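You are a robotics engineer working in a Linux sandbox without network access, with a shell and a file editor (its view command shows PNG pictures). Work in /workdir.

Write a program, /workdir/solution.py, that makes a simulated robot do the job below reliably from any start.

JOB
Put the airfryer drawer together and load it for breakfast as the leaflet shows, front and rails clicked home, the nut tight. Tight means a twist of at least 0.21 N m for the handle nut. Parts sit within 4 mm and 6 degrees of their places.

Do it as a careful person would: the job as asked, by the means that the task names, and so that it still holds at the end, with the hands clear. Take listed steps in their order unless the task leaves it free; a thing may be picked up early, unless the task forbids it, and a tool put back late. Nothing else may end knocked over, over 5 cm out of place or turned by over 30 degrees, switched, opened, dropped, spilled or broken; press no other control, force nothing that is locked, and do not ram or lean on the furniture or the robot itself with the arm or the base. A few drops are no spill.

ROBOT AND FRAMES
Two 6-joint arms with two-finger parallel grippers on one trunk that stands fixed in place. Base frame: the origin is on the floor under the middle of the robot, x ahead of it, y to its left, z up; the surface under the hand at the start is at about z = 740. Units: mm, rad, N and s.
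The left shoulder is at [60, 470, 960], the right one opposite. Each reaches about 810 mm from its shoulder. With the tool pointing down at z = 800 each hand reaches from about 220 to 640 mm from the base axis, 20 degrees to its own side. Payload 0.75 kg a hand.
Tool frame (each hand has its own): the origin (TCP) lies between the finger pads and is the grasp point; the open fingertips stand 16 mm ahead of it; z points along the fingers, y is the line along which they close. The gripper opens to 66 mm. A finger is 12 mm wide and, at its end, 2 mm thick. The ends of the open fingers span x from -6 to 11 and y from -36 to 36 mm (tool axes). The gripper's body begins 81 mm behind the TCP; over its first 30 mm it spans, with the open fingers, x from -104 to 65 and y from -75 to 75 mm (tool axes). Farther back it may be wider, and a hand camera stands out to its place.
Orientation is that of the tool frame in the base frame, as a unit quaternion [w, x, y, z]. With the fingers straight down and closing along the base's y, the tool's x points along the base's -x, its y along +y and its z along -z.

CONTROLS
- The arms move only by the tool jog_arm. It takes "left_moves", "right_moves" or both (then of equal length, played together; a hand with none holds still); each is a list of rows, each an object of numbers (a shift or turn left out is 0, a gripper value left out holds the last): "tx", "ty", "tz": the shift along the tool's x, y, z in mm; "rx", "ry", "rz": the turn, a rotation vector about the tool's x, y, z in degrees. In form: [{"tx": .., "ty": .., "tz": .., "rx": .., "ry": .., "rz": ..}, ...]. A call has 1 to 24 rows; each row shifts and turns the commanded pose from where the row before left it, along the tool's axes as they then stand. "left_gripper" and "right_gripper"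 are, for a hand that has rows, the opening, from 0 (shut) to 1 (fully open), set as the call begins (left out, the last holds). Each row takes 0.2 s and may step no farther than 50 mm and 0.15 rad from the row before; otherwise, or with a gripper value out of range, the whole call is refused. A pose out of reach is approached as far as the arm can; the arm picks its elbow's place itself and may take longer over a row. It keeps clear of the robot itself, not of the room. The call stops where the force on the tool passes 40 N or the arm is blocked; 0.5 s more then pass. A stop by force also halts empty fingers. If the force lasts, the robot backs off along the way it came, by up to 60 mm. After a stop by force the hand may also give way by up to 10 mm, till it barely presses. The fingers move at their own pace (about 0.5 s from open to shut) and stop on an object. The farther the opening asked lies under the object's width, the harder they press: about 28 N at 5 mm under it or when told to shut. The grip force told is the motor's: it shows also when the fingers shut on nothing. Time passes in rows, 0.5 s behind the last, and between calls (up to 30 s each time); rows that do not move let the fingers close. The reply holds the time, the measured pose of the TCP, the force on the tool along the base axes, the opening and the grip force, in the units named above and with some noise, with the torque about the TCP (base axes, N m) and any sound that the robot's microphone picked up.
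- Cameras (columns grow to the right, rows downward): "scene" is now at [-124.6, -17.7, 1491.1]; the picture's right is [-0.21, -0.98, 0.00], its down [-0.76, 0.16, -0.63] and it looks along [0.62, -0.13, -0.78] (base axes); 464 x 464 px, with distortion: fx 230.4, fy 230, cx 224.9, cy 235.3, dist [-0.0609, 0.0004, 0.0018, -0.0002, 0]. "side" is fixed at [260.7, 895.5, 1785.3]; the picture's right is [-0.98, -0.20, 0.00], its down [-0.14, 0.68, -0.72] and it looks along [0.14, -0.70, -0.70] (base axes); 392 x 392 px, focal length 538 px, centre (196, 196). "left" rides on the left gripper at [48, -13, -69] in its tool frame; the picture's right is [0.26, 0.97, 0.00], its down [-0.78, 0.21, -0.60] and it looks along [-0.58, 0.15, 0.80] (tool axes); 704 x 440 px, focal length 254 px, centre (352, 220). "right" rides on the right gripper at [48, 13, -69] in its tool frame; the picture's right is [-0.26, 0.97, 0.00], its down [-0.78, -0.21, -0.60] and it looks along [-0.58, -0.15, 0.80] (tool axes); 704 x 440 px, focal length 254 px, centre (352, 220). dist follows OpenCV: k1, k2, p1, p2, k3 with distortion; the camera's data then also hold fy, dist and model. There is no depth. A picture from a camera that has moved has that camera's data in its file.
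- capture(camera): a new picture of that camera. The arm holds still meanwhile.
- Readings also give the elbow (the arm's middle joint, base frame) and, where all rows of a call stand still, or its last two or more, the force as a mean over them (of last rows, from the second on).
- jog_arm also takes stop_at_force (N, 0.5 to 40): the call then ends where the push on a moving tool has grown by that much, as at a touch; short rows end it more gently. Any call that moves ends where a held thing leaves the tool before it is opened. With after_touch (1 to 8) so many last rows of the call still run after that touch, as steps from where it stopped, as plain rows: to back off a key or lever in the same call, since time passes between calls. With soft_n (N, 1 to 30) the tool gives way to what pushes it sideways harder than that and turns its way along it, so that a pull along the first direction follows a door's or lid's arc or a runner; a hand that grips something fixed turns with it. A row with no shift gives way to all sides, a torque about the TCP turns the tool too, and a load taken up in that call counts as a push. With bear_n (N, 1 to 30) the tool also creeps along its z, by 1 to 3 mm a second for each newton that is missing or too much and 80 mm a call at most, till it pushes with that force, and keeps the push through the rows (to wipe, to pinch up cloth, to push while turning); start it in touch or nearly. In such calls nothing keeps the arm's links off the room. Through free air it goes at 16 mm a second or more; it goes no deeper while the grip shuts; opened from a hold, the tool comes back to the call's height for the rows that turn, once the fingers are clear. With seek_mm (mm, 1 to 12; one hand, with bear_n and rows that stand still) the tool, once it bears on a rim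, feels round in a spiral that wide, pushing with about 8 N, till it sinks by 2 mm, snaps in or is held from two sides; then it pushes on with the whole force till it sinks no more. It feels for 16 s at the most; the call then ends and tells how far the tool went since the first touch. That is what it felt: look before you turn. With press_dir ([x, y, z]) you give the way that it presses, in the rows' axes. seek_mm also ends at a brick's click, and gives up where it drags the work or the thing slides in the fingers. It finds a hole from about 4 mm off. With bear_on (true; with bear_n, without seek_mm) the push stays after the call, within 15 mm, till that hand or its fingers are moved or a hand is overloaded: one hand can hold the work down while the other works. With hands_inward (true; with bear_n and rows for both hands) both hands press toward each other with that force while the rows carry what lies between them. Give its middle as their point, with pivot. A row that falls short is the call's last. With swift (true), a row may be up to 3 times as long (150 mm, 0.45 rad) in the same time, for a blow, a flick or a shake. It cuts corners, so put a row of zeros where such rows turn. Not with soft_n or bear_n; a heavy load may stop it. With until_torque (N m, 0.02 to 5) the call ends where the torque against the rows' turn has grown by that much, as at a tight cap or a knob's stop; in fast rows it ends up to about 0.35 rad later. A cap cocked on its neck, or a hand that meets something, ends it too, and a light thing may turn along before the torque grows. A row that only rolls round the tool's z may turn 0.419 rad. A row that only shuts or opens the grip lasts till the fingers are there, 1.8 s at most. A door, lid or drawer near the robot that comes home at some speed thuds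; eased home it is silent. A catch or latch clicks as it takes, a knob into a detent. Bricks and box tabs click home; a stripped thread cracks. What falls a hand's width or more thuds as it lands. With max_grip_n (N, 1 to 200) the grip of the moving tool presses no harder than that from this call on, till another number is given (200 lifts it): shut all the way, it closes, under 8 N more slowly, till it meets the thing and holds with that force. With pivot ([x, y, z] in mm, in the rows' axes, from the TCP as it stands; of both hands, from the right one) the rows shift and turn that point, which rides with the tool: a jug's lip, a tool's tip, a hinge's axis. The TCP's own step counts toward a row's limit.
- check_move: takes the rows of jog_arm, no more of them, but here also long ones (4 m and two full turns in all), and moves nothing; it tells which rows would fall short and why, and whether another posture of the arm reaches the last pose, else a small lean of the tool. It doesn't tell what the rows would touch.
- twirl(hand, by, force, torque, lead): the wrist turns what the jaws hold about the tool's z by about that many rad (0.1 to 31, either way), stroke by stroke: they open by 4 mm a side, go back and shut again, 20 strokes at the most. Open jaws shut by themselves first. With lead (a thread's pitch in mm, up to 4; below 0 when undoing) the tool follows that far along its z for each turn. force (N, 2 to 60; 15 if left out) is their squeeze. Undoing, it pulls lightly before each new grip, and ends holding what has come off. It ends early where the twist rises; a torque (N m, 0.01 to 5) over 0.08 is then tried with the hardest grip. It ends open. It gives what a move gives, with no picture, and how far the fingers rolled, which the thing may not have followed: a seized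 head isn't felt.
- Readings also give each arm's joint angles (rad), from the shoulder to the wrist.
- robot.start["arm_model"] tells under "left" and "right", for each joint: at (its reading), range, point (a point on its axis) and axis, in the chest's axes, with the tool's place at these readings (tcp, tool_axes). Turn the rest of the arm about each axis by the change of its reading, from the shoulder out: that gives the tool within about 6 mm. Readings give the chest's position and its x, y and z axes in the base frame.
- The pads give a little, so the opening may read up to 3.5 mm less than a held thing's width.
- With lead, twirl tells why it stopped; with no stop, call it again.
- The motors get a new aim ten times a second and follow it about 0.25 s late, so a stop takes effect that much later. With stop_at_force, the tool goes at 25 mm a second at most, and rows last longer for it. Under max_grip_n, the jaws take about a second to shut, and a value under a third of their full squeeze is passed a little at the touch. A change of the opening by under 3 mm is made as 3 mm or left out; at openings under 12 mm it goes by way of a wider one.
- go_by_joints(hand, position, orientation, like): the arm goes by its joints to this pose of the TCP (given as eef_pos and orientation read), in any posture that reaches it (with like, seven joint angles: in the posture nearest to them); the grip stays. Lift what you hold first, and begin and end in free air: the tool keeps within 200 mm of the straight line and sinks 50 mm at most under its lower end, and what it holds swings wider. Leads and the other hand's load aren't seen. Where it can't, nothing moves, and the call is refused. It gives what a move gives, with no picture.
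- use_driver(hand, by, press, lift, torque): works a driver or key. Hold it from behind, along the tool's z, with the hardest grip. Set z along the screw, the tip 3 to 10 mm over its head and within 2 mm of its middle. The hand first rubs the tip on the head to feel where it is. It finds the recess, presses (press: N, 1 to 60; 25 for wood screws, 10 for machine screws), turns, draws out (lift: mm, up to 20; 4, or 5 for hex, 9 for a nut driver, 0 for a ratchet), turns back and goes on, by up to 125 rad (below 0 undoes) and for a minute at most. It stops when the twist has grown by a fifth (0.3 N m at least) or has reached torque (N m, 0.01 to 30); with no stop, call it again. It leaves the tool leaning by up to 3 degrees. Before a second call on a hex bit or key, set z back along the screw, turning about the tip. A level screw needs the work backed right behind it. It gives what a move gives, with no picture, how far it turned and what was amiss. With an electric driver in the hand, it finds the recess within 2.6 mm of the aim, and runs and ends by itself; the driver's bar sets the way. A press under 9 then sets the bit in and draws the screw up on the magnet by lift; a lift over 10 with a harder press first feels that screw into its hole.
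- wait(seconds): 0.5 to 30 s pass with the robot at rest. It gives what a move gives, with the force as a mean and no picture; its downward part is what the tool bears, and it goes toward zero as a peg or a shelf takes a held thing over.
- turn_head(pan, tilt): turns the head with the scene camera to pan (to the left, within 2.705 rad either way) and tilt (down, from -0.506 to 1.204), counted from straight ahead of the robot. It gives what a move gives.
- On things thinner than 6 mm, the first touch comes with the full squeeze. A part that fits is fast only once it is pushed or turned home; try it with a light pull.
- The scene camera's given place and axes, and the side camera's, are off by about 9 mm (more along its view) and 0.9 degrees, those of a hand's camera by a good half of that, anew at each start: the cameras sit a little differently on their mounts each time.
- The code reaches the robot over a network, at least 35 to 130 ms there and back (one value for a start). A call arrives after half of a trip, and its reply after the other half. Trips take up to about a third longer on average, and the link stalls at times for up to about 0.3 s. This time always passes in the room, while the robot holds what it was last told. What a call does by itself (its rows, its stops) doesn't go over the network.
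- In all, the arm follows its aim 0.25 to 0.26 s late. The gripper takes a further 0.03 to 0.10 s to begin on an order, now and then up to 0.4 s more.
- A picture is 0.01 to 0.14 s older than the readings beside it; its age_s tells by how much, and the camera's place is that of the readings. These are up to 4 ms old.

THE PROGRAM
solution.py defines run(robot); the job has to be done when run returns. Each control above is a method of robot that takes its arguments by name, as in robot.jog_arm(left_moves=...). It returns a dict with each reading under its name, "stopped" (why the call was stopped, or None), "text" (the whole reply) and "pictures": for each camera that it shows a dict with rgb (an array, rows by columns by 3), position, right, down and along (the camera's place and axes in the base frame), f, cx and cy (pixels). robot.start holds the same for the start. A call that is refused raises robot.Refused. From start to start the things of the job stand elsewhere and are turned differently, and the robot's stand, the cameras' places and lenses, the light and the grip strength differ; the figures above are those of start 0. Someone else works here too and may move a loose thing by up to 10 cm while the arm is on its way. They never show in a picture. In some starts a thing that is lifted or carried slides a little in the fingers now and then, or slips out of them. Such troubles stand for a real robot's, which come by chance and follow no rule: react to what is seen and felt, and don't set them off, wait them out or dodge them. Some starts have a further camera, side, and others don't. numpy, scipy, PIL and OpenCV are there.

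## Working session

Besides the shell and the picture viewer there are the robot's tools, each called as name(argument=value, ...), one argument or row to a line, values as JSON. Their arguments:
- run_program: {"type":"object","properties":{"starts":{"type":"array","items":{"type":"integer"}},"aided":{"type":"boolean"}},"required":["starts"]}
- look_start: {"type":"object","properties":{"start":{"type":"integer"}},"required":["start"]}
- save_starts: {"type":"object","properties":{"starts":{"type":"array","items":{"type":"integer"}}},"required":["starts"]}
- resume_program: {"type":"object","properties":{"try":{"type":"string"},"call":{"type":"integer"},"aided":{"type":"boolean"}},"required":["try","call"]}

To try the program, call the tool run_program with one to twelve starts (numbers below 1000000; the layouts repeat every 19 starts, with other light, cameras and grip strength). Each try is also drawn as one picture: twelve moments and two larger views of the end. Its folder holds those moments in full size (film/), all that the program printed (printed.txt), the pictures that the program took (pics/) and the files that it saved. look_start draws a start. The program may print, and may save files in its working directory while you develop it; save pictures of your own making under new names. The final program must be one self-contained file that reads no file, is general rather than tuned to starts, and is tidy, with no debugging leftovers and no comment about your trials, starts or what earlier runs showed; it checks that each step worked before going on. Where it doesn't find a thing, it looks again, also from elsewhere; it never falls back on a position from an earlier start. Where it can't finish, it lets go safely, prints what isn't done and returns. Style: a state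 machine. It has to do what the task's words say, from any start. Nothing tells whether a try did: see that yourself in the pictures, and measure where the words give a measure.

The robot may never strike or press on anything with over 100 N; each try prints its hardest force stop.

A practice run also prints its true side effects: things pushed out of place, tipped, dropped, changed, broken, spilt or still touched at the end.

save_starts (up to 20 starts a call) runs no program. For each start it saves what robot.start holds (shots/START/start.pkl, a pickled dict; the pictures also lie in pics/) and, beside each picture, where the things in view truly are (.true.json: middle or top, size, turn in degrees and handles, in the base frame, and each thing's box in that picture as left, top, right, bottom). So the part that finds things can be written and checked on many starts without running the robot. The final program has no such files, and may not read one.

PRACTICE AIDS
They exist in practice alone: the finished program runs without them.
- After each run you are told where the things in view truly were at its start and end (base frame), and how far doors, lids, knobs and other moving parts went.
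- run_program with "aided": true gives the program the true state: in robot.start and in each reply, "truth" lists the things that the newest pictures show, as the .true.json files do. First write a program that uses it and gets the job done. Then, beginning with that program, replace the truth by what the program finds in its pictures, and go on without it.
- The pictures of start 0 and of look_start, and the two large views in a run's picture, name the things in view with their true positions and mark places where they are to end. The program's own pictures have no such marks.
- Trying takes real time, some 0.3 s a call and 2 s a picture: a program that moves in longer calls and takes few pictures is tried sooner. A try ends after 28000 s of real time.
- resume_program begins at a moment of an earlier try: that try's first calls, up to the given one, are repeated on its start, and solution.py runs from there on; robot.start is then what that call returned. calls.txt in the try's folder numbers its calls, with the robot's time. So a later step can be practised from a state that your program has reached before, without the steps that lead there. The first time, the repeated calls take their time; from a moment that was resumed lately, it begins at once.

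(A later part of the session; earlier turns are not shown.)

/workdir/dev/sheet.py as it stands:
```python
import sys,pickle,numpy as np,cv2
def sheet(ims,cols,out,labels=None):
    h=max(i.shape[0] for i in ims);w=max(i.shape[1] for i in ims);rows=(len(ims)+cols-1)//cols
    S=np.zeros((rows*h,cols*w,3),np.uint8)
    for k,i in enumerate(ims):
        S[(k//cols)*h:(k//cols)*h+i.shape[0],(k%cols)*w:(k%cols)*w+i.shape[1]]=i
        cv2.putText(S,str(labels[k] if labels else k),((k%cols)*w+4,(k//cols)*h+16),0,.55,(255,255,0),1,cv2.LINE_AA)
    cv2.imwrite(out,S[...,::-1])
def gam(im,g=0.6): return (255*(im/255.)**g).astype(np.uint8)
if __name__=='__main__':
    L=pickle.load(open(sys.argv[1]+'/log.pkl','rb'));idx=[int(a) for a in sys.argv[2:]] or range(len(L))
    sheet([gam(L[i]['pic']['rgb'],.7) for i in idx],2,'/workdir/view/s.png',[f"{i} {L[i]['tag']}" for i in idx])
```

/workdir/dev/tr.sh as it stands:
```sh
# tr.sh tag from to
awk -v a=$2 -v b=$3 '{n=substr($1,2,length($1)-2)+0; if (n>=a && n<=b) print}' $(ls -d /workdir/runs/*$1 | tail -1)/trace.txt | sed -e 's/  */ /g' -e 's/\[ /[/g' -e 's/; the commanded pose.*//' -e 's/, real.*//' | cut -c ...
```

```bash
cd /workdir; cat src/j_grasp.py src/k_plan.py
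```

```text
# ---------------------------------------------------------------- ways to hold the parts

PAD = np.array([1.5, 0., 10.])


class Grasp:
    """The tool's pose in a part's frame, with the pads on point and closing along across.

    The fingers lean by tilt from the direction toward. Only some grasps serve to put the part into its seat;
    some have one finger inside the part, and in some the fingertips bear on a step of it. Some take the part askew
    about its x, and it turns straight as they shut."""

    def __init__(self, point, across, toward, tilt, width, spare, cost=0., squeeze=200., seats=True, inside=False, bears=False,
                 askew=0.):
        along = rot(across * tilt * DEG) @ toward
        R = np.c_[np.cross(across, along), across, along]
        self.T, self.point = pose(point - R @ PAD, R), np.array(point, float)
        self.take = pose(self.point) @ pose(R=rx(askew * DEG)) @ pose(-self.point) @ self.T
        self.width, self.opening, self.squeeze, self.seats = width, min(OPEN, width + spare), squeeze, seats
        self.release, self.inside, self.bears, self.tilt = width + 9, inside, bears, tilt
        self.cost = cost + (tilt / 40) ** 2 + abs(askew) / 15


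def pinches(points, directions, width, spare, toward=(-UP,), most=50, cost=lambda point: 0., **how):
    return [Grasp(point, k * across, way, tilt, width, spare, cost(point), **how) for point in points for across in directions
            for way in toward for k in (1, -1) for tilt in range(-most, most + 1, 10)]


AROUND = [rz(a * DEG) @ EX for a in range(0, 180, 15)]
HANDLE_END = pinches([(68, 0, 10)], [EY], 24.4, 18, cost=lambda p: 1.5, seats=False)
GRASPS = {
    'pan': (pinches([(x, k * 78.5, 64) for x in (0, -50, 50) for k in (1, -1)], [EY], 3., 22, cost=lambda p: abs(p[0]) / 80)
            + pinches([(k * 93.5, y, 64) for y in (0, -40, 40) for k in (1, -1)], [EX], 3., 22, cost=lambda p: abs(p[1]) / 80)),
    'front': (pinches([(0, y, 76) for y in (0, -20, 20)], [EX], 19.6, 14, cost=lambda p: abs(p[1]) / 20)
              + pinches([(25, 0, 34)], [EY], 27., 16, [ry(-15 * DEG) @ -EX], seats=False)),
    'handle': [grasp for askew in (0, -18, 18) for grasp in
               pinches([(32, 0, 9), (32, 0, 13)], [EY], 24.4, 16, cost=lambda p: (p[2] - 9) / 6, askew=askew)] + HANDLE_END,
    'nut': pinches([(0, 0, 10)], AROUND, 29.4, 16, most=30),
    'plate': pinches([(0, 0, 39)], [EX], 7.8, 20) + pinches([(0, 0, 39)], [EY], 29.2, 18, cost=lambda p: .3),
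    'mould': [grasp for a in range(0, 360, 15) for R in [rz(a * DEG)] for grasp in
              pinches([R @ (21.1, 0, 33)], [R @ ry(6 * DEG) @ EX], 4., 16, [R @ ry(6 * DEG) @ -UP], 30, inside=True)],
    'rail': (pinches([(x, 0, 11) for x in (0, -40, 40)], [EY], 11., 16, cost=lambda p: abs(p[0]) / 25)
             + pinches([(0, 0, 14)], [EY], 11., 9, cost=lambda p: 1.)
             + pinches([(0, 0, 24.5)], [EY], 3.8, 14, cost=lambda p: 2.5, bears=True)
             + [grasp for k in (1, -1) for grasp in
                pinches([(x, k * 2.5, 13) for x in (0, -40, 40)], [UP], 26., 14, [-k * EY], 40, seats=False)]),
    'spit': pinches([(0, y, .5) for y in (0, -20, 20)], [EX], 22., 10, cost=lambda p: abs(p[1]) / 20, squeeze=4.)}


def strain(hand, T):
    """How awkward it is for a hand to be at each of many poses; infinite where it can't."""
    arm = hand.arm
    q = arm.solve(T) - hand.known.x[hand.offset]
    span, trunk = np.maximum(arm.span(q), arm.stretch(T) - 4), np.full(T.shape[:-2], np.inf)
    usable = (span < REACH - 5) & np.all((q > JOINT_LOW + .1) & (q < JOINT_HIGH - .1), -1)
    near = usable & (np.minimum(T[..., 0, 3], T[..., 0, 3] - 170 * T[..., 0, 2]) < 320)
    trunk[near] = arm.trunk_gap(T[near])
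    cost = ((np.maximum(0, span - 540) / 50) ** 2 + (np.maximum(0, span - 570) / 12) ** 2 + (np.maximum(0, 30 - trunk) / 12) ** 2
            + (q[..., 3] / 1.5) ** 2 + (q[..., 5] / 2.8) ** 4 + (np.maximum(0, .6 - q[..., 4]) / .3) ** 2)
    return np.where(usable & (trunk > 0), cost + 2 * hand.misgivings(T), np.inf)


def backed(T, way):
    return T @ pose((0, 0, -way))
# ---------------------------------------------------------------- planning how a part gets to its place

REGRASP = 3.
FAN = np.array([rz(a)[:2, 0] for a in np.arange(16) * np.pi / 8], np.float32)


class Plan:
    """A hand takes a part with a grasp, perhaps passes it on at a meeting, and it ends at target."""

    def __init__(self, cost, part, hand, grasp, twin, target, meeting=None, second=None):
        self.cost, self.part, self.hand, self.grasp, self.start = cost, part, hand, grasp, part.T @ twin
        self.target, self.meeting, self.second, self.final = target, meeting, second, False


def cheapest(*plans):
    return min((plan for plan in plans if plan), key=lambda plan: plan.cost, default=None)


def in_order(costs, most):
    """The indices of the lowest finite costs, the lowest first."""
    order = np.argsort(costs, axis=None)[:most]
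    return zip(*np.unravel_index(order[np.isfinite(costs.ravel()[order])], costs.shape))


def efforts(hand, grasps, poses, rise, taking=False):
    """For each pose of a part and each grasp, how awkward it is to hold or take the part there, and so high above."""
    T = np.asarray(poses)[:, None] @ np.array([grasp.take if taking else grasp.T for grasp in grasps])
    costs, near = np.full(T.shape[:2], np.inf), hand.arm.stretch(T) < REACH
    costs[near] = strain(hand, T[near])
    if rise:
        costs[near] += np.where(np.isfinite(strain(hand, lifted(T[near], rise))), 0, np.inf)
    return costs


def try_seats(world):
    """Notes for each seat the cost of each grasp, by the room that the parts before it leave to the fingers."""
    near = [(world.pan.shape, np.eye(4))]
    for part in world.leaflet:
        T, costs = part.seat.on(np.eye(4)), []
        for grasp in GRASPS[part.kind.name]:
            room = min(least_gap(hand_bodies(backed(T @ grasp.T, way), grasp.release), near, 6., 1.) for way in (0, 25))
            costs.append(grasp.cost + (6 - room) / 4 if grasp.seats and room >= 1 else np.inf)
        part.seat.costs = np.array(costs)
        near.append((part.shape, T))


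def seating_efforts(hand, part, seats, most=np.inf):
    """For each pose of its seat and each grasp up to some cost, how awkward it is to put a part in."""
    grasps, usable = GRASPS[part.kind.name], np.flatnonzero(part.seat.costs < most)
    costs = np.full((len(seats), len(grasps)), np.inf)
    costs[:, usable] = efforts(hand, [grasps[g] for g in usable], seats, part.seat.entry + 22)
    return costs + part.seat.costs


def tightness(world, hand, part, T, grasp, near, taking=False):
    """A cost for how little room the fingers have to take or leave a part at T; infinite if there is none."""
    room, tool, width = (6., T @ grasp.take, grasp.opening) if taking else (6., T @ grasp.T, grasp.release)
    for way in (0, 25):
        bodies = hand.bodies(backed(tool, way), width)
        room = least_gap(bodies, near, room, .5)
        if room < .5 or not world.clear(bodies, [(world.board.shape, world.board.T)] + [(part.shape, T)] * (not grasp.inside), .2):
            return np.inf
    return (6 - room) / 4


def neighbours(world, part):
    return world.obstacles(but=(part, world.board), hands=())


def takes(world, part, hand):
    """For each grasp, the cost of taking a part from where it lies, and the twin of its pose that serves best."""
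    grasps, twins, known, near = GRASPS[part.kind.name], part.kind.twins, {}, neighbours(world, part)
    if part.carried:
        return np.array([0 if grasp is hand.grasp else np.inf for grasp in grasps]), twins[:1] * len(grasps)
    costs = .5 * efforts(hand, grasps, part.T @ np.array(twins), 35, taking=True)
    for k, g in zip(*np.nonzero(np.isfinite(costs))):
        key = np.round(twins[k] @ grasps[g].take + .0123, 2).tobytes()
        if key not in known:
            known[key] = tightness(world, hand, part, part.T @ twins[k], grasps[g], near, taking=True)
        costs[k, g] += known[key]
    return costs.min(0), [twins[k] for k in costs.argmin(0)]


def plan_direct(world, part, starts, targets, ends):
    """The best way for one hand; starts holds what takes tells, and ends the costs by target and grasp, for each hand."""
    grasps, near, best = GRASPS[part.kind.name], neighbours(world, part), None
    for hand, (costs, twins) in starts.items():
        total = costs + ends[hand]
        for t, g in in_order(total, 250):
            if best and total[t, g] >= best.cost:
                break
            cost = total[t, g] + tightness(world, hand, part, targets[t], grasps[g], near)
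            if np.isfinite(cost):
                best = cheapest(best, Plan(cost, part, hand, grasps[g], twins[g], targets[t]))
    return best


def meetings(part):
    """Poses of a part in the air between the hands."""
    return np.array([pose((x, 0, 960), rz(yaw * DEG) @ ry(pitch * DEG) @ rx(roll * DEG)) @ pose(-part.kind.middle)
                     for x in (330, 400) for yaw in range(0, 360, 30) for pitch in (-25, 0, 25) for roll in range(0, 360, 45)])


def plan_handover(world, part, starts, targets, ends):
    """The best way on which one hand passes a part to the other."""
    grasps, places, near, best = GRASPS[part.kind.name], meetings(part), neighbours(world, part), None
    there = {hand: efforts(hand, grasps, places, 0) for hand in world.hands.values()}
    for giver, (costs, twins) in starts.items():
        taker = world.other(giver)
        giving, taking = there[giver] + costs, there[taker] + ends[taker].min(0) + REGRASP
        pairs = np.array([(column[:, None] + taking).min(0) for column in giving.T])
        for a, b in in_order(pairs, 1500):
            if best and pairs[a, b] >= best.cost:
                break
            first, second = grasps[a], grasps[b]
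            if np.linalg.norm(first.point - second.point) < 30:
                continue
            place = places[np.argmin(giving[:, a] + taking[:, b])]
            if all(least_gap(giver.bodies(backed(place @ first.T, one), first.opening),
                             taker.bodies(backed(place @ second.T, other), second.opening), 12, 12) >= 12
                   for one, other in ((0, 0), (0, 30), (30, 0))):
                for t, in in_order(ends[taker][:, b], 10):
                    cost = (pairs[a, b] + ends[taker][t, b] - ends[taker][:, b].min()
                            + tightness(world, taker, part, targets[t], second, near))
                    if np.isfinite(cost):
                        best = cheapest(best, Plan(cost, part, giver, first, twins[a], targets[t], place, second))
    return best


def plan_way(world, part, starts, targets, ends):
    plan = plan_direct(world, part, starts, targets, ends)
    if part.kind.passable and (plan is None or plan.cost > REGRASP + 1):
        plan = cheapest(plan, plan_handover(world, part, starts, targets, ends))
    return plan


def ground(corners, step=12.):
    """Points all over the ground that lies under a convex body."""
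    rim = cv2.convexHull(corners[:, :2].astype(np.float32))[:, 0].astype(float)
    edge = np.vstack([np.linspace(a, b, int(np.linalg.norm(b - a) / step) + 2)[:-1] for a, b in zip(rim, np.roll(rim, -1, 0))])
    points = np.vstack([edge.mean(0) + (edge - edge.mean(0)) * share for share in (1, .66, .33)])
    return points[np.unique(np.round(points / step * 2), axis=0, return_index=True)[1]]


def grounds(world, but):
    """The ground that each loose part takes up, and the rack."""
    taken = {part: ground(apply(part.T, part.shape.all)) for part in world.parts
             if part.found and part is not but and not part.rides_on(but) and not part.carried}
    taken[world.board] = ground(apply(world.board.T, np.vstack(world.board.shape.corners[1:])))
    return taken


def ground_gaps(corners, poses, points):
    """How far the ground under a convex body keeps from points, in each of many upright poses."""
    reach = (corners[:, :2] @ FAN.T).max(0).astype(np.float32)
    gaps = []
    for T in np.array_split(poses, len(poses) * len(points) // 20000 + 1):
        local = ((points - T[:, None, :2, 3]) @ T[:, :2, :2]).astype(np.float32)
        gaps.append((np.tensordot(FAN, local, (1, 2)) - reach[:, None, None]).max(0).min(1))
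    return np.concatenate(gaps)


def free_spots(world, part, reserved):
    """Upright poses of a part on the board that are clear of the others and of reserved ground, and a cost for each."""
    n, B = 5000, world.board.T
    places = apply(B, np.c_[world.rng.uniform(-1, 1, (n, 2)) * BOARD_HALF, np.zeros(n)])
    poses = nudged(part.kind.rests[0][0], np.c_[places, np.zeros((n, 2)), world.rng.uniform(0, 2 * np.pi, n)])
    corners = .75 * box(*np.c_[part.shape.low, part.shape.high].ravel())
    seen_as = inv(B) @ poses
    on_board = corners @ seen_as[:, :2, :3].transpose(0, 2, 1) + seen_as[:, None, :2, 3]
    poses = poses[np.all(np.abs(on_board) < BOARD_HALF - 10, (1, 2)) & (poses[:, 0, 3] < 630)]
    room = np.min([ground_gaps(part.shape.all, poses, points) for points in [reserved, *grounds(world, part).values()]], 0)
    costs = np.where(room > 12, np.square(np.maximum(0, 45 - room) / 18), np.inf)
    if part.carried and part.came_from is not None:
        poses, costs = np.vstack([poses, [part.came_from]]), np.r_[costs, 8.]
    best = np.array([k for k, in in_order(costs, 400)], int)
    return poses[best], costs[best]


def plan_aside(world, part, starts, seatings, reserved):
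    """The best way to set a part down upright where it is out of the way, and easily taken to its seat."""
    spots, costs = free_spots(world, part, reserved)
    if not len(spots):
        return None
    grasps = GRASPS[part.kind.name]
    there = {hand: .5 * efforts(hand, grasps, spots, 35) for hand in starts}
    onward = np.min([(there[hand] + seatings[hand]).min(1) for hand in starts], 0)
    onward = np.minimum(onward, min(costs.min() for costs in seatings.values()) + 2 * REGRASP)
    from_above = [grasp.cost if grasp.T[2, 2] < -.3 else np.inf for grasp in grasps]
    return plan_way(world, part, starts, spots, {hand: there[hand] + from_above + (costs + onward)[:, None] for hand in starts})


def plan_clearing(world, part, way, wanted=()):
    """The best way to take a part out of the way on which the pan is to be dragged, and off other ground that is wanted."""
    starts = {hand: takes(world, part, hand) for hand in world.hands.values()}
    seatings = {hand: seating_efforts(hand, part, [part.seat.on(way[-1])]) for hand in starts}
    reserved = np.vstack([ground(apply(T, world.pan.shape.all), 25) for T in way] + [drawer_ground(way[-1]), *wanted])
    return plan_aside(world, part, starts, {hand: np.minimum(costs, 20) for hand, costs in seatings.items()}, reserved)


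def plan_fitting(world, part):
    """The best way to put a part into its seat, or else somewhere from where it can be put there."""
    starts = {hand: takes(world, part, hand) for hand in world.hands.values()}
    seatings = {hand: seating_efforts(hand, part, [part.seat.T]) for hand in starts}
    plan = plan_way(world, part, starts, [part.seat.T], seatings)
    if plan:
        plan.final = True
    if plan is None or plan.cost > REGRASP + min(costs.min() for costs in seatings.values()) + 1:
        detour = plan_aside(world, part, starts, seatings, drawer_ground(world.pan.T))
        if detour:
            detour.cost += REGRASP + 2 * part.detours
        plan = cheapest(plan, detour)
    return plan


def plan_making_room(world, part):
    """The best way to take away the nearest loose part without which there would be a way for this one."""
    others = [other for other in world.parts if other.found and other.parent is None and other.detours < 4
              and other not in (part, world.pan, *world.spits)]
    plan, hidden = None, []
    for other in sorted(others, key=lambda other: np.linalg.norm(other.middle - part.middle)):
        hidden.append(other)
        other.found = False
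        plan = plan_fitting(world, part)
        if plan:
            break
    for other in hidden:
        other.found = True
    return plan and plan_clearing(world, hidden[-1], [world.pan.T], [ground(apply(T, part.shape.all)) for T in (plan.start, plan.target)])


# ---------------------------------------------------------------- planning where the pan goes

DRAWER = np.vstack([box(-95, 118, -85, 85, 0, 1), box(118, 222, -20, 20, 0, 1)])
STRIDE, SWING = 20., 15 * DEG
CLEARING = {'rail': 1., 'mould': 2., 'nut': 2., 'handle': 2., 'front': 4., 'plate': 5., 'spit': 30., 'board': 99.}


def drawer_ground(T):
    return ground(apply(T, DRAWER))


def nut_grips(seat):
    """The two poses of the tool from which the nut is turned, with the fingers clear of the front."""
    return np.array([seat @ pose((0, 0, 13), rz(a) @ DOWN) @ pose(-PAD * UP) for a in (np.pi, 0)])


def station_costs(world, poses):
    """How awkward all the work that is left would be with the pan in each of many poses."""
    costs = np.zeros(len(poses))
    for part in world.parts:
        if part.seat and not part.seated:
            hands = world.hands.values() if part.kind.name == 'rail' else [min(
                world.hands.values(), key=lambda hand: np.linalg.norm(hand.arm.shoulder - part.middle))]
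            most = part.seat.costs.min() + 1.05
            effort = np.min([seating_efforts(hand, part, part.seat.on(poses), most).min(1) for hand in hands], 0)
            costs += np.minimum(effort - part.seat.costs.min(), 12) * (1.5 if part.seat.feel else 1)
    if not world.nut_tight:
        grips = nut_grips(world.nut.seat.on(poses))
        costs += np.minimum(np.min([strain(hand, grips).min(0) for hand in world.hands.values()], 0), 30)
    seen_as = inv(world.board.T) @ poses
    pressed = np.array([(112, 0, 0), (-70, 78, 0), (70, 78, 0), (-70, -78, 0), (70, -78, 0)])[:, None]
    beyond = np.abs(np.sum(seen_as[:, :2, :3] * pressed[:, None], -1) + seen_as[:, :2, 3]) - BOARD_HALF
    return costs + np.maximum(beyond.max((0, 2)) + 4, 0) / 3


def plan_drag(world, fixed):
    """The way on which the pan is best dragged to where both hands can work in it, and the parts that are in that way."""
    pan, start = world.pan, world.pan.T
    origin = np.r_[start[:2, 3], yaw_of(start)]
    xs = range(min(0, int((355 - origin[0]) / STRIDE)), max(1, int((520 - origin[0]) / STRIDE) + 1))
    ys = range(min(0, int((-160 - origin[1]) / STRIDE)), max(0, int((160 - origin[1]) / STRIDE)) + 1)
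    nodes = list(itertools.product(xs, ys, range(24)))
    index, places = {node: k for k, node in enumerate(nodes)}, origin + np.array(nodes) * [STRIDE, STRIDE, SWING]
    poses = nudged(pose((0, 0, BOARD_TOP)), np.c_[places[:, :2], np.zeros((len(nodes), 3)), places[:, 2]])
    first, taken = index[0, 0, 0], grounds(world, pan)
    body = np.vstack([apply(inv(start) @ thing.T, thing.shape.all) for thing in world.things if thing is pan or thing.rides_on(pan)])
    gone = np.linalg.norm(places[:, :2] - origin[:2], axis=1) + 100 * np.abs(wrap(places[:, 2] - origin[2]))
    gaps = np.array([ground_gaps(body, poses, points) for points in taken.values()])
    blocked = gaps < np.minimum(14, gaps[:, first, None] - 1 + .05 * gone)
    behind = np.max((inv(world.board.T) @ poses)[:, 1] @ np.c_[body, np.ones(len(body))].T, 1)
    allowed = behind < max(behind[first] + 5, BOARD_HALF[1] + 40)

    stations = np.flatnonzero((places[:, 0] < 480) & (np.abs(places[:, 1]) < 100) | (np.arange(len(nodes)) == first))
    endings = dict(zip(stations, station_costs(world, poses[stations])))
    crowded = dict(zip(stations, np.array([ground_gaps(DRAWER, poses[stations], points) < 16 for points in taken.values()]).T))
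    prices = np.array([CLEARING['board' if thing in fixed else thing.kind.name] for thing in taken])
    queue, reached, best = [(0., first, first, np.zeros(len(taken), bool))], {}, (np.inf,)
    offers = {first: 0.}
    while queue and queue[0][0] < best[0]:
        cost, k, before, moved = heapq.heappop(queue)
        if k in reached:
            continue
        reached[k] = before
        if k in endings:
            total = cost + endings[k] + prices @ (crowded[k] & ~moved)
            best = (total, k, moved | crowded[k]) if total < best[0] else best
        for step in itertools.product((-1, 0, 1), repeat=3):
            n = index.get((nodes[k][0] + step[0], nodes[k][1] + step[1], (nodes[k][2] + step[2]) % 24))
            if n is not None and n not in reached and allowed[n]:
                far = 1 + max(0, places[n, 0] - 450) / 80
                offer = (cost + .04 * np.hypot(step[0], step[1]) + .07 * far * abs(step[2]) + .8 * (k == first)
                         + prices @ (blocked[:, n] & ~moved))
                if offer < offers.get(n, np.inf):
                    offers[n] = offer
                    heapq.heappush(queue, (offer, n, k, moved | blocked[:, n]))
    way = [best[1]]
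    while way[-1] != first:
        way.append(reached[way[-1]])
    blockers = [thing for thing, moved in zip(taken, best[2]) if moved and thing not in fixed]
    return poses[way[::-1]], sorted(blockers, key=lambda thing: -CLEARING[thing.kind.name])


def plan_pull(world, way):
    """The hand and the grasp that take the pan farthest along its way, and the part of the way that they cover."""
    pan, near, options = world.pan, neighbours(world, world.pan), []
    for hand in world.hands.values():
        grasps = GRASPS['pan']
        costs = efforts(hand, grasps, way, 5) + [grasp.cost for grasp in grasps]
        costs[0, np.isinf(efforts(hand, grasps, way[:1], 35)[0])] = np.inf
        rolls = hand.arm.solve(way[:, None] @ np.array([grasp.T for grasp in grasps]))
        costs[1:][np.abs(np.diff(rolls, axis=0)).max(2) > .8] = np.inf
        worst = np.maximum.accumulate(costs)
        merits = .5 * worst - np.arange(len(way))[:, None] * 4 / len(way)
        for k, g in in_order(merits[1:], 400):
            options.append((merits[k + 1, g], len(options), hand, grasps[g], k + 2))
    for _, _, hand, grasp, n in sorted(options):
        if all(np.isfinite(tightness(world, hand, pan, T, grasp, near, taking=True)) for T in way[:n]):
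            return hand, grasp, way[1:n]
    raise Trouble('neither hand can get hold of the pan')
```

```bash
cd /workdir; cat src/l_hands.py; cd dev; sh tr.sh 047_start301 165 300 150 | head -70
```

```text
# ---------------------------------------------------------------- taking parts and setting them down

STANDOFF, NUT_SWING, NUT_OPENING, NUT_TIGHT, NUT_LIMIT, HANDLE_LEAD = 85., 14 * DEG, 36., .24, .34, 1 * DEG


class Worker(Mover):
    """A hand that takes parts and sets them down, watching them through its camera."""

    def __init__(self, world, hand):
        super().__init__(world, hand)
        self.mate, self.picture, self.seen, self.watching, self.frictions = None, None, {}, False, []

    # looking

    def look(self, thorough=False):
        """Takes a picture and fits all things to it; a loose part that doesn't show where it should is doubted.
        A thorough look first tries whether the pan, or the other hand's load, fits better a little way off."""
        world = self.world
        self.picture = world.take(self.hand)
        self.seen = track(world, self.picture)
        if thorough:
            regain(world, self.picture, self.mate.hand, spread(6., 1.), .72)
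            regain(world, self.picture, world.pan, spread((6., 6., 1.), (.2, .2, 2.)), .7)
            self.seen = track(world, self.picture)
        for thing, sighting in self.seen.items():
            if thing.parent is None and thing is not world.board and sighting.amount > 20:
                thing.doubted = sighting.share < (FAIR if thing.doubted else .3)

    def look_both(self):
        if self.mate.watching:
            self.mate.look(thorough=True)
        self.look(thorough=True)

    def share(self, thing):
        return self.seen[thing].share if thing in self.seen else 0.

    def spot(self, part):
        """Makes sure of a part before the hand; a loose one may have been moved."""
        world = self.world
        self.look()
        if part.parent:
            sure = regain(world, self.picture, part, spread(4., 3.)) > .45
        else:
            take_white(world, self.picture)
            sure = find(world, self.picture, part, part.middle, 120, max(FAIR, self.share(part) + .02)) or self.share(part) > .5
        part.doubted = not sure
        if not sure:
            raise Trouble(f'the {part.name} is not where it was')
        if not part.carried:
            weigh_ends(world, self.picture, part)

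    def park(self):
        self.watching = False
        super().park()

    def watch(self, part, base):
        self.watching = super().watch(part, base)

    # holding

    def pinches(self, grasp):
        return max(1., grasp.width - 5) < self.arm.width < grasp.width + 3

    def check_hold(self, doubt=1.):
        """Makes sure that the part is still in the fingers, and sees how it sits there."""
        hand, part = self.hand, self.hand.held
        lever, before = part.local[:3, 3] - PAD, self.share(part)
        part.loosen(hinged(doubt * spread((1., .3, 1.), (2., 3., 1.)), lever))
        hand.catch_up(.15)
        self.look()
        share = self.share(part)
        if share < max(.62, before - .05):
            share = regain(self.world, self.picture, part, hinged(spread((4., .4, 7.), (4., 10., 2.)), lever))
        if not self.pinches(hand.grasp) or share < .3:
            self.lose_hold()
            raise Trouble(f'the {part.name} has left the fingers')
        part.turn_like(hand.T @ inv(hand.grasp.T))

    def lose_hold(self):
        part = self.hand.held
        part.put(part.T, spread(4., 4.))
        part.found, part.votes, self.hand.held, self.hand.grasp = False, 0., None, None

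    def approach(self, part, grasp, start):
        """Goes before a part that was at start, and tells whether it still is."""
        self.arm.grip(grasp.opening)
        self.travel(backed(start @ grasp.take, STANDOFF))
        self.spot(part)
        part.turn_like(start)
        return apart(part.T, start) < 12

    def close_on(self, part, grasp):
        hand = self.hand
        self.advance(backed(part.T @ grasp.take, 25), 10.)
        self.look()
        if part in self.seen and self.share(part) < .3:
            part.doubted = True
            raise Trouble(f'the {part.name} is no longer before the fingers')
        self.come_to(backed(part.T @ grasp.take, 20), 1.)
        self.advance(part.T @ grasp.take, 5.)
        self.come_to(part.T @ grasp.take, 1.2, 2)
        self.arm.grip(0, grasp.squeeze)
        if not self.pinches(grasp):
            self.arm.grip(grasp.opening)
            part.doubted = True
            raise Trouble(f'the fingers did not get the {part.name}')
        if part.parent is None:
            part.came_from = at_rest(self.world, part)
        local = inv(hand.T) @ part.T
        point, R = apply(local, grasp.point) * [1, 0, 1], rot(np.cross(local[:3, :3] @ grasp.T[:3, 1], EY)) @ local[:3, :3]
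        part.put(pose(point - R @ grasp.point, R), hinged(spread((1.5, .4, 1.5), (2., 3., 1.)), -R @ grasp.point), hand)
        hand.held, hand.grasp, part.seated, part.fast = part, grasp, False, False

    def advance(self, goal, step, settle=True):
        stopped = self.glide(goal, step, settle)
        if stopped:
            raise Trouble(f'the {self.arm.side} hand was stopped: {stopped}')

    def rise(self, or_leave=False):
        """Lifts the held part off what it lies on, or out of its seat. If it doesn't come, it may be left there."""
        part, start = self.hand.held, self.hand.T
        over_seat = (inv(part.seat.T) @ part.T)[:3, 3]
        height = max(30., part.seat.entry + 15 - over_seat[2]) if np.linalg.norm(over_seat[:2]) < 30 else 30.
        stopped = self.glide(lifted(start, height), 6.)
        if stopped and or_leave and self.pinches(self.hand.grasp):
            self.feel_down()
            self.arm.grip(self.hand.grasp.release)
            self.lose_hold()
            self.world.pan.doubted = True
        if stopped:
            raise Trouble(f'the {self.arm.side} hand was stopped in lifting: {stopped}')
        self.check_hold()

    def drag(self, poses):
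        """Slides the held pan through poses, at the height at which it stands."""
        hand, path = self.hand, [self.arm.q]
        tools = [hand.T] + [lifted(T @ inv(at_rest(self.world, hand.held)) @ hand.T, 1.) for T in poses]
        for A, B in zip(tools, tools[1:]):
            for share in np.linspace(0, 1, int(apart(A, B) / 7) + 2)[1:]:
                path.append(hand.joints_for(blend(A, B, share), path[-1]))
        stopped = self.arm.follow(path[1:], settle=True)
        if stopped:
            raise Trouble(f'the pan was stopped on its way: {stopped}')

    def tool_for(self, T):
        return T @ inv(self.hand.held.local)

    def reaches_seat(self):
        """Whether the arm can bring the part to its seat as it now sits in the fingers."""
        seat = self.hand.held.seat
        tools = [self.tool_for(lifted(seat.T, height)) for height in (0, seat.entry + 5)]
        return all(self.arm.reaches(T, self.hand.joints_for(T)) for T in tools)

    def carry(self, T):
        self.travel(self.tool_for(T))
        self.check_hold(.4)

    def line_up(self, target, within=1.2, tries=3):
        """Brings the held part to a pose that is told anew after each look; tells how far off it stays, its height counting less."""
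        part = self.hand.held
        for _ in range(tries):
            self.come_to(self.tool_for(target()), .9 * within, 3)
            if self.mate.watching:
                self.mate.look()
            self.check_hold(.15)
            off = apart(lifted(part.T, .7 * (target()[2, 3] - part.T[2, 3])), target())
            if off < within:
                break
        return off

    def lower(self, T):
        self.advance(self.tool_for(T), 3., settle=False)

    def sink(self):
        """Lowers the held part into its seat in short steps, until it stays behind. Once it is in, it draws a loose base along."""
        part = self.hand.held
        seat, bias = part.seat, self.arm.bias.copy()
        for height in np.arange(seat.height(part) - 3, -7, -3):
            self.lower(lifted(seat.T if height > seat.entry - 7 else seat.goal, height))
            behind = seat.height(part) - height
            if behind < 1.5:
                bias = self.arm.bias.copy()
            elif behind > 3.5:
                break
        self.arm.bias = bias
        self.touched(.5)

    def press(self, force, **how):
        self.arm.bear(force, self.hand.T[:3, :3].T @ -UP, **how)
        self.touched(1.)

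    def perched(self):
        """If the held part is a rail with one end up on a lug of the pan, toward which end it slopes down; else 0."""
        part = self.hand.held
        offset = inv(part.seat.T) @ part.T
        slope = rotvec(offset[:3, :3])[1] / DEG
        return np.sign(slope) * (part in self.world.rails and offset[2, 3] > 2 and abs(slope) > .7)

    def edge_over(self):
        """Takes the weight off a perched rail, and slides it until its low end bears against the other lug."""
        rail, way, bias = self.hand.held, self.perched(), self.arm.bias.copy()
        offset = inv(rail.seat.T) @ rail.T
        steps = [pose((along, 0, 3.), offset[:3, :3]) for along in np.linspace(offset[0, 3], 6 * way, 4)]
        for step in steps + [pose((5 * way, 0, 1.)), pose((4 * way, 0, -1.))]:
            self.lower(rail.seat.T @ step)
            self.arm.bias = bias.copy()
        self.touched(1.)

    def holds_fast(self):
        """Pulls lightly at the held part, and tells whether the pan comes along. If so, it sets them down again."""
        world, part, start, bias = self.world, self.hand.held, self.hand.T, self.arm.bias.copy()
        self.mate.watch(part, world.pan)
        self.look_both()
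        self.glide(lifted(start, 15), 4.)
        self.arm.bias = bias.copy()
        watcher = self.mate if self.mate.watching else self
        regain(world, world.take(watcher.hand), world.pan, spread((3., 3., 7.), (2.5, 2.5, 1.)))
        fast = abs(part.seat.height(part)) < 5.5
        if fast:
            self.glide(start, 4.)
            self.arm.bias = bias
        world.pan.put(at_rest(world, world.pan), resting_doubt(world, world.pan, world.pan.T))
        self.look_both()
        return fast

    def touched(self, share):
        """The held part has borne on its base, which may have given way; looks how they stand now."""
        world, base = self.world, self.hand.held.seat.base
        world.pan.loosen(share * spread((3., 3., 0), (0, 0, 1.5)))
        if base is world.plate:
            base.loosen(spread((2., 2., 0), (0, 0, 1.)))
            for mould in world.moulds:
                if mould.parent is base:
                    mould.loosen(spread((.7, .7, 0), 0))
        self.check_hold()
        if self.mate.watching:
            self.mate.look(thorough=True)

    def feel_down(self):
        """Lowers the held part until it meets something."""
        part = self.hand.held
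        self.glide(lifted(self.hand.T, TABLE_TOP - apply(part.T, part.shape.all)[:, 2].min()), 4., False, stop_at_force=8.)

    def let_go(self):
        """Opens the fingers as far as they have room, and tells where the part was then."""
        hand, grasp = self.hand, self.hand.grasp
        T, near = hand.held.T, self.world.obstacles(but=[hand])
        widths = np.arange(min(OPEN, grasp.width + (18 if grasp.inside else 30)), grasp.release, -3)
        self.arm.grip(next((width for width in widths if all(
            self.world.clear(hand_bodies(backed(hand.T, way), width), near, 3.) for way in (0, 25, 50))), grasp.release))
        hand.held = hand.grasp = None
        hand.catch_up(.1)
        return T

    def put_down(self):
        """Leaves the held part standing where it is. The front tips easily, so it is let go by steps."""
        part = self.hand.held
        for spare in (4, 8, 12) if part is self.world.front else ():
            self.arm.grip(self.hand.grasp.width + spare)
        self.let_go()
        T = at_rest(self.world, part)
        part.put(T, resting_doubt(self.world, part, T))
        self.withdraw()

    def withdraw(self, way=60.):
        self.glide(backed(self.hand.T, way), 10.)

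    # turning the nut

    def centre_on_nut(self, way):
        """Looks at the nut, and puts the open fingers about it for a stroke."""
        world = self.world
        world.pan.loosen(spread((1.5, 1.5, .1), (.1, .1, .7)))
        world.nut.loosen(spread((.15, .15, .7), .3))
        world.handle.loosen(spread((.1, .1, .4), (.4, .8, 1.5)))
        self.look()
        if self.share(world.nut) < .55 and regain(world, self.picture, world.nut, spread((1.5, 1.5, 3.), 1.)) < .3:
            raise Trouble('the nut is not between the fingers')
        self.come_to(self.nut_grip(way), 1.)

    def nut_grip(self, way):
        nut = self.world.nut
        return nut_grips(pose(nut.T[:3, 3], nut.seat.T[:3, :3]))[way] @ pose(R=rz(-NUT_SWING))

    def stroke(self, way, firm):
        """Turns the nut by one short stroke, and tells the twist that it bore. A light stroke slips on a nut that is down."""
        arm, swing = self.arm, 2 * NUT_SWING
        stopped = arm.roll(0, 200., 4, swing, 10, until_torque=NUT_LIMIT) if firm else arm.roll(0, 15., 5, swing, 2)
        if stopped:
            arm.grip(NUT_OPENING)
            self.centre_on_nut(way)
            return NUT_LIMIT * ('torque' in stopped)
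        twist = arm.twist
        if arm.roll(NUT_OPENING, 200., 2, -swing, 2):
            raise Trouble('the fingers caught beside the nut')
        self.frictions.append(-arm.twist)
        return twist - np.mean(self.frictions)

    def stroke_back(self):
        for width, swing in ((NUT_OPENING, 2 * NUT_SWING), (0, -2 * NUT_SWING), (NUT_OPENING, 0)):
            if self.arm.roll(width, 200., 4, swing, 4):
                raise Trouble('the fingers caught in undoing the nut')

    def draw_straight(self, grasp):
        """Shuts the fingers about the end of the handle where that should be, a little ahead as the nut will take it along."""
        world, handle = self.world, self.world.handle

        def turn():
            return handle.T @ pose(R=rz(HANDLE_LEAD - yaw_of(handle.local))) @ inv(handle.T)

        self.advance(backed(turn() @ handle.T @ grasp.T, 20), 10.)
        self.advance(turn() @ handle.T @ grasp.T, 5.)
        self.come_to(turn() @ handle.T @ grasp.T, 1.)
        self.arm.grip(0, 10.)
        for _ in range(3):
            world.pan.loosen(spread((1.5, 1.5, .1), (.1, .1, .7)))
            handle.loosen(spread((.7, .7, .4), (.8, .8, 3.)))
            self.look(thorough=True)
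            if abs(HANDLE_LEAD - yaw_of(handle.local)) < 1.3 * DEG:
                break
            self.come_to(turn() @ self.hand.T, .8, 2)
        self.arm.grip(grasp.opening)
        self.withdraw()
[165] look l plate:0.79/31 mould:0.74/36 mould:0.71/62 rail:0.74/142 
[165] == arrange (357 s
[165] == drag (357 s
[168] look l board:0.86/27 pan:0.78/65 front:0.80/49 
[170] look l pan:0.73/62 front:0.77/37 
[176] closed 2.9 [0.1 0. 0.6] rot[0. 0. -0.]
[182] == search pan (400 s
[185] look l pan:0.81/86 plate:0.80/71 handle:0.77/27 
[185] == arrange (406 s
[185] == drag (406 s
[189] look l board:0.83/36 pan:0.59/110 front:0.76/37 plate:0.76/47 handle:0.75/37 
[191] look l pan:0.74/94 front:0.80/32 plate:0.76/28 
[196] closed 2.9 [-0.1 0. -0.9] rot[0. 0. 0.]
[201] == search pan (450 s
[206] look r board:0.63/35 pan:0.61/87 front:0.11/80 handle:0.42/31 
[206] == search front (467 s
[208] look r board:0.59/48 pan:0.29/57 front:0.10/98 spit:0.76/33 spit:0.18/38 spit:0.78/37 spit:0.79/35 handle:0.31/27 
[208] == search pan (471 s
[210] look r board:0.70/39 pan:0.62/68 handle:0.32/31 
[210] == search front (475 s
[216] look l board:0.85/47 pan:0.37/89 plate:0.81/84 mould:0.67/28 rail:0.75/30 
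[216] == search front (492 s
[216] == survey (492 s
[235] == find_ledge (548 s
[235] == search spit (548 s
[237] look r board:0.74/71 pan:0.81/45 front:0.69/89 spit:0.37/33 spit:0.81/39 spit:0.81/39 spit:0.81/38 
[237] == arrange (552 s
[237] == drag (552 s
[243] look l board:0.66/37 pan:0.75/92 mould:0.69/34 
[245] look l pan:0.77/89 
[250] closed 2.9 [0.7 0. -0.9] rot[0. 0.3 -0. ]
[253] == search pan (595 s
[256] look l board:0.80/54 pan:0.83/88 front:0.36/63 mould:0.65/26 spit:0.81/26 spit:0.83/26 spit:0.84/25 rail:0.69/39 
[256] == arrange (600 s
[256] == drag (600 s
[259] look l pan:0.79/107 front:0.34/48 
[261] look l pan:0.73/87 
[267] closed 2.9 [0.2 -0. -0.2] rot[-0. 0. -0.]
[270] == search pan (628 s
[273] look l board:0.76/57 pan:0.39/97 front:0.42/60 mould:0.63/27 
[273] == search pan (633 s
[278] look r board:0.81/66 front:0.33/31 handle:0.82/27 
[278] == search pan (650 s
[278] == survey (650 s
```

View /workdir/runs/047_start301/film.png

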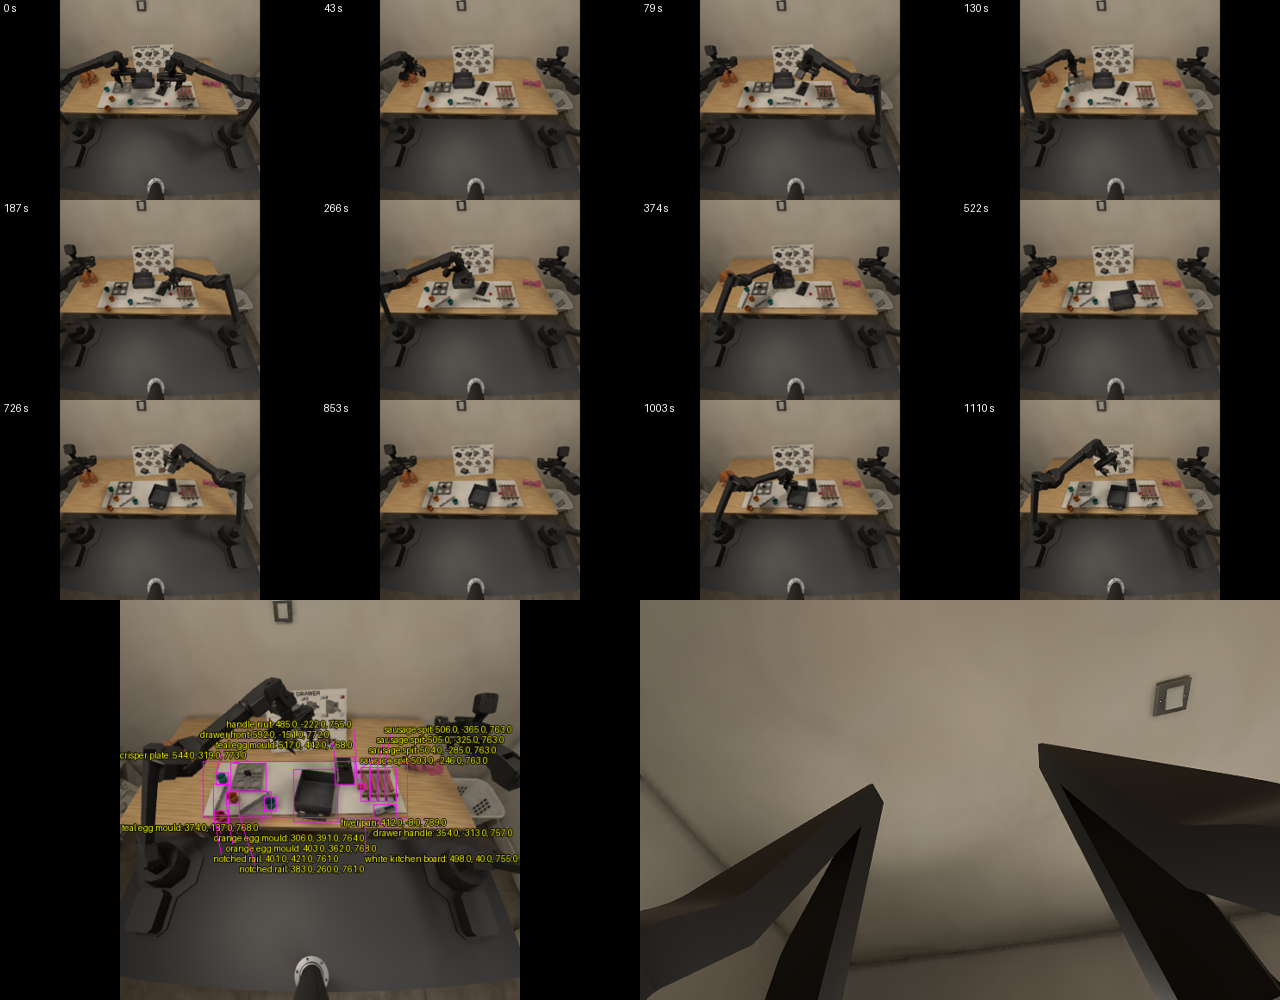

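```bash
cd /workdir/dev; cat lib.py | head -80; cat show.py
```

```text
import glob,sys,pickle,time,json
sys.path.insert(0,'/workdir/dev')
for _f in sorted(glob.glob('/workdir/src/*.py')): exec(compile(open(_f).read(),_f,'exec'),globals())
from sheet import sheet,gam
np.set_printoptions(precision=2,suppress=True,linewidth=170)
def overlay(w,pic,z=1,ctr=None,size=None,g=.7,fingers=False,things=None):
    im=gam(pic.rgb,g);size=size or tuple(int(v*z) for v in pic.size);ctr=pic.size/2-.5 if ctr is None else ctr;o=np.array(size)/2-.5-z*np.array(ctr)
    im=cv2.warpAffine(im,np.array([[z,0,o[0]],[0,z,o[1]]],float),size,flags=cv2.INTER_CUBIC);C=inv(pic.camera.T)
    for t in (w.things if things is None else things):
        e=w.in_view(pic,t)
        if not len(e): continue
        for p in pic.project(apply(C@t.T,e.point)): cv2.circle(im,tuple(((p*z+o)*16).astype(int)),12,(0,255,0),-1,cv2.LINE_AA,4)
    if fingers:
        for h in w.hands.values():
            if h.camera is pic.camera:
                for s,T in h.bodies()[:2]:
                    X=apply(C@T,s.skin)
                    for p in pic.project(X[X[:,2]>5]): cv2.circle(im,tuple((np.clip(p*z+o,-99,3000)*16).astype(int)),12,(255,0,255),-1,cv2.LINE_AA,4)
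    return im
exec(open('/workdir/dev/t_log.py').read())
np.set_printoptions(precision=2,suppress=True,linewidth=170)
def folder(tag): return sorted(glob.glob(f'/workdir/runs/*{tag}'))[-1]
def load(tag):
    f=open(folder(tag)+'/log.pk','rb');L=[]
    while True:
        try: L.append(pickle.load(f))
        except Exception: return L
def truth_of(start):
    out={}
    for c in ('scene','side','left','right'):
        try: T=json.load(open(f'/workdir/shots/{start%19}/pics/000_{c}.true.json'))['things']
        except Exception: continue
        for t in T: out[t['name'],tuple(t['centre'])]=t
    return list(out.values())
class Replay:
    Refused=ValueError
    def __init__(s,tag): s.log=load(tag);s.start=s.log[0][3];s.k=0
    def set(s,r): s.r=dict(r,pictures={k:dict(v,rgb=cv2.imdecode(v['rgb'],1)) for k,v in r['pictures'].items()});return list(r['pictures'])[0]
    def until_capture(s,w):
        while True:
            s.k+=1
            if s.k>=len(s.log): return None
            n,c,a,r,S=s.log[s.k]
            if c=='capture': return s.set(r)
            for a in w.rig.arms.values(): a.read(r)
    def capture(s,camera): return s.r
    def captures(s): return [e[0] for e in s.log if e[1]=='capture']
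    def at(s,n):
        """World as it was before capture n, and that picture."""
        e=[e for e in s.log if e[0]==n and e[1]=='capture'][0];s.job=thaw(e[4],s);w=s.job.world;name=s.set(e[3])
        return w,w.take(w.hands.get(name))
def state(tag,n):
    R=Replay(tag);return thaw(open(folder(tag)+f'/state_{n}.pk','rb').read(),R),R
def pp(T): return f'({T[0,3]:.0f},{T[1,3]:.0f},{yaw_of(T)/DEG:.0f})'
def true_at(R,n,name):
    return [(e[0],t['centre'],t['yaw'],t['tilt']) for e in R.log if e[0]==n for t in e[3].get('truth',[]) if t['name']==TN[name]]
"""show.py tag n n ... : pictures with the state after tracking them (-b: before, -r raw, -z=part: zoom on the part)"""
from lib import *
a=[x for x in sys.argv[2:] if not x.startswith('-')];R=Replay(sys.argv[1]);C=R.captures();ims=[];lab=[]
Z=[x[3:] for x in sys.argv if x.startswith('-z=')]
if not a: print(C);sys.exit()
for n in map(int,a):
    n=max(c for c in C if c<=n);w,p=R.at(n)
    if '-b' not in sys.argv: seen=track(w,p);print(n,' '.join(f'{t.name}:{v.share:.2f}/{v.amount:.0f}' for t,v in seen.items()))
    things=[] if '-r' in sys.argv else None
    if Z:
        t=R.job.plan.part if Z[0]=='plan' else getattr(w,Z[0]);X=apply(inv(p.camera.T),t.middle);z=np.clip(130/(t.shape.radius*254/X[2]),1,4)
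        ims.append(overlay(w,p,z,p.project(X),(470,340),g=.6,things=things))
    else: ims.append(overlay(w,p,1.,g=.6,things=things))
    lab.append(n)
sheet(ims,3 if Z else 2,'/workdir/view/s.png',lab)
```

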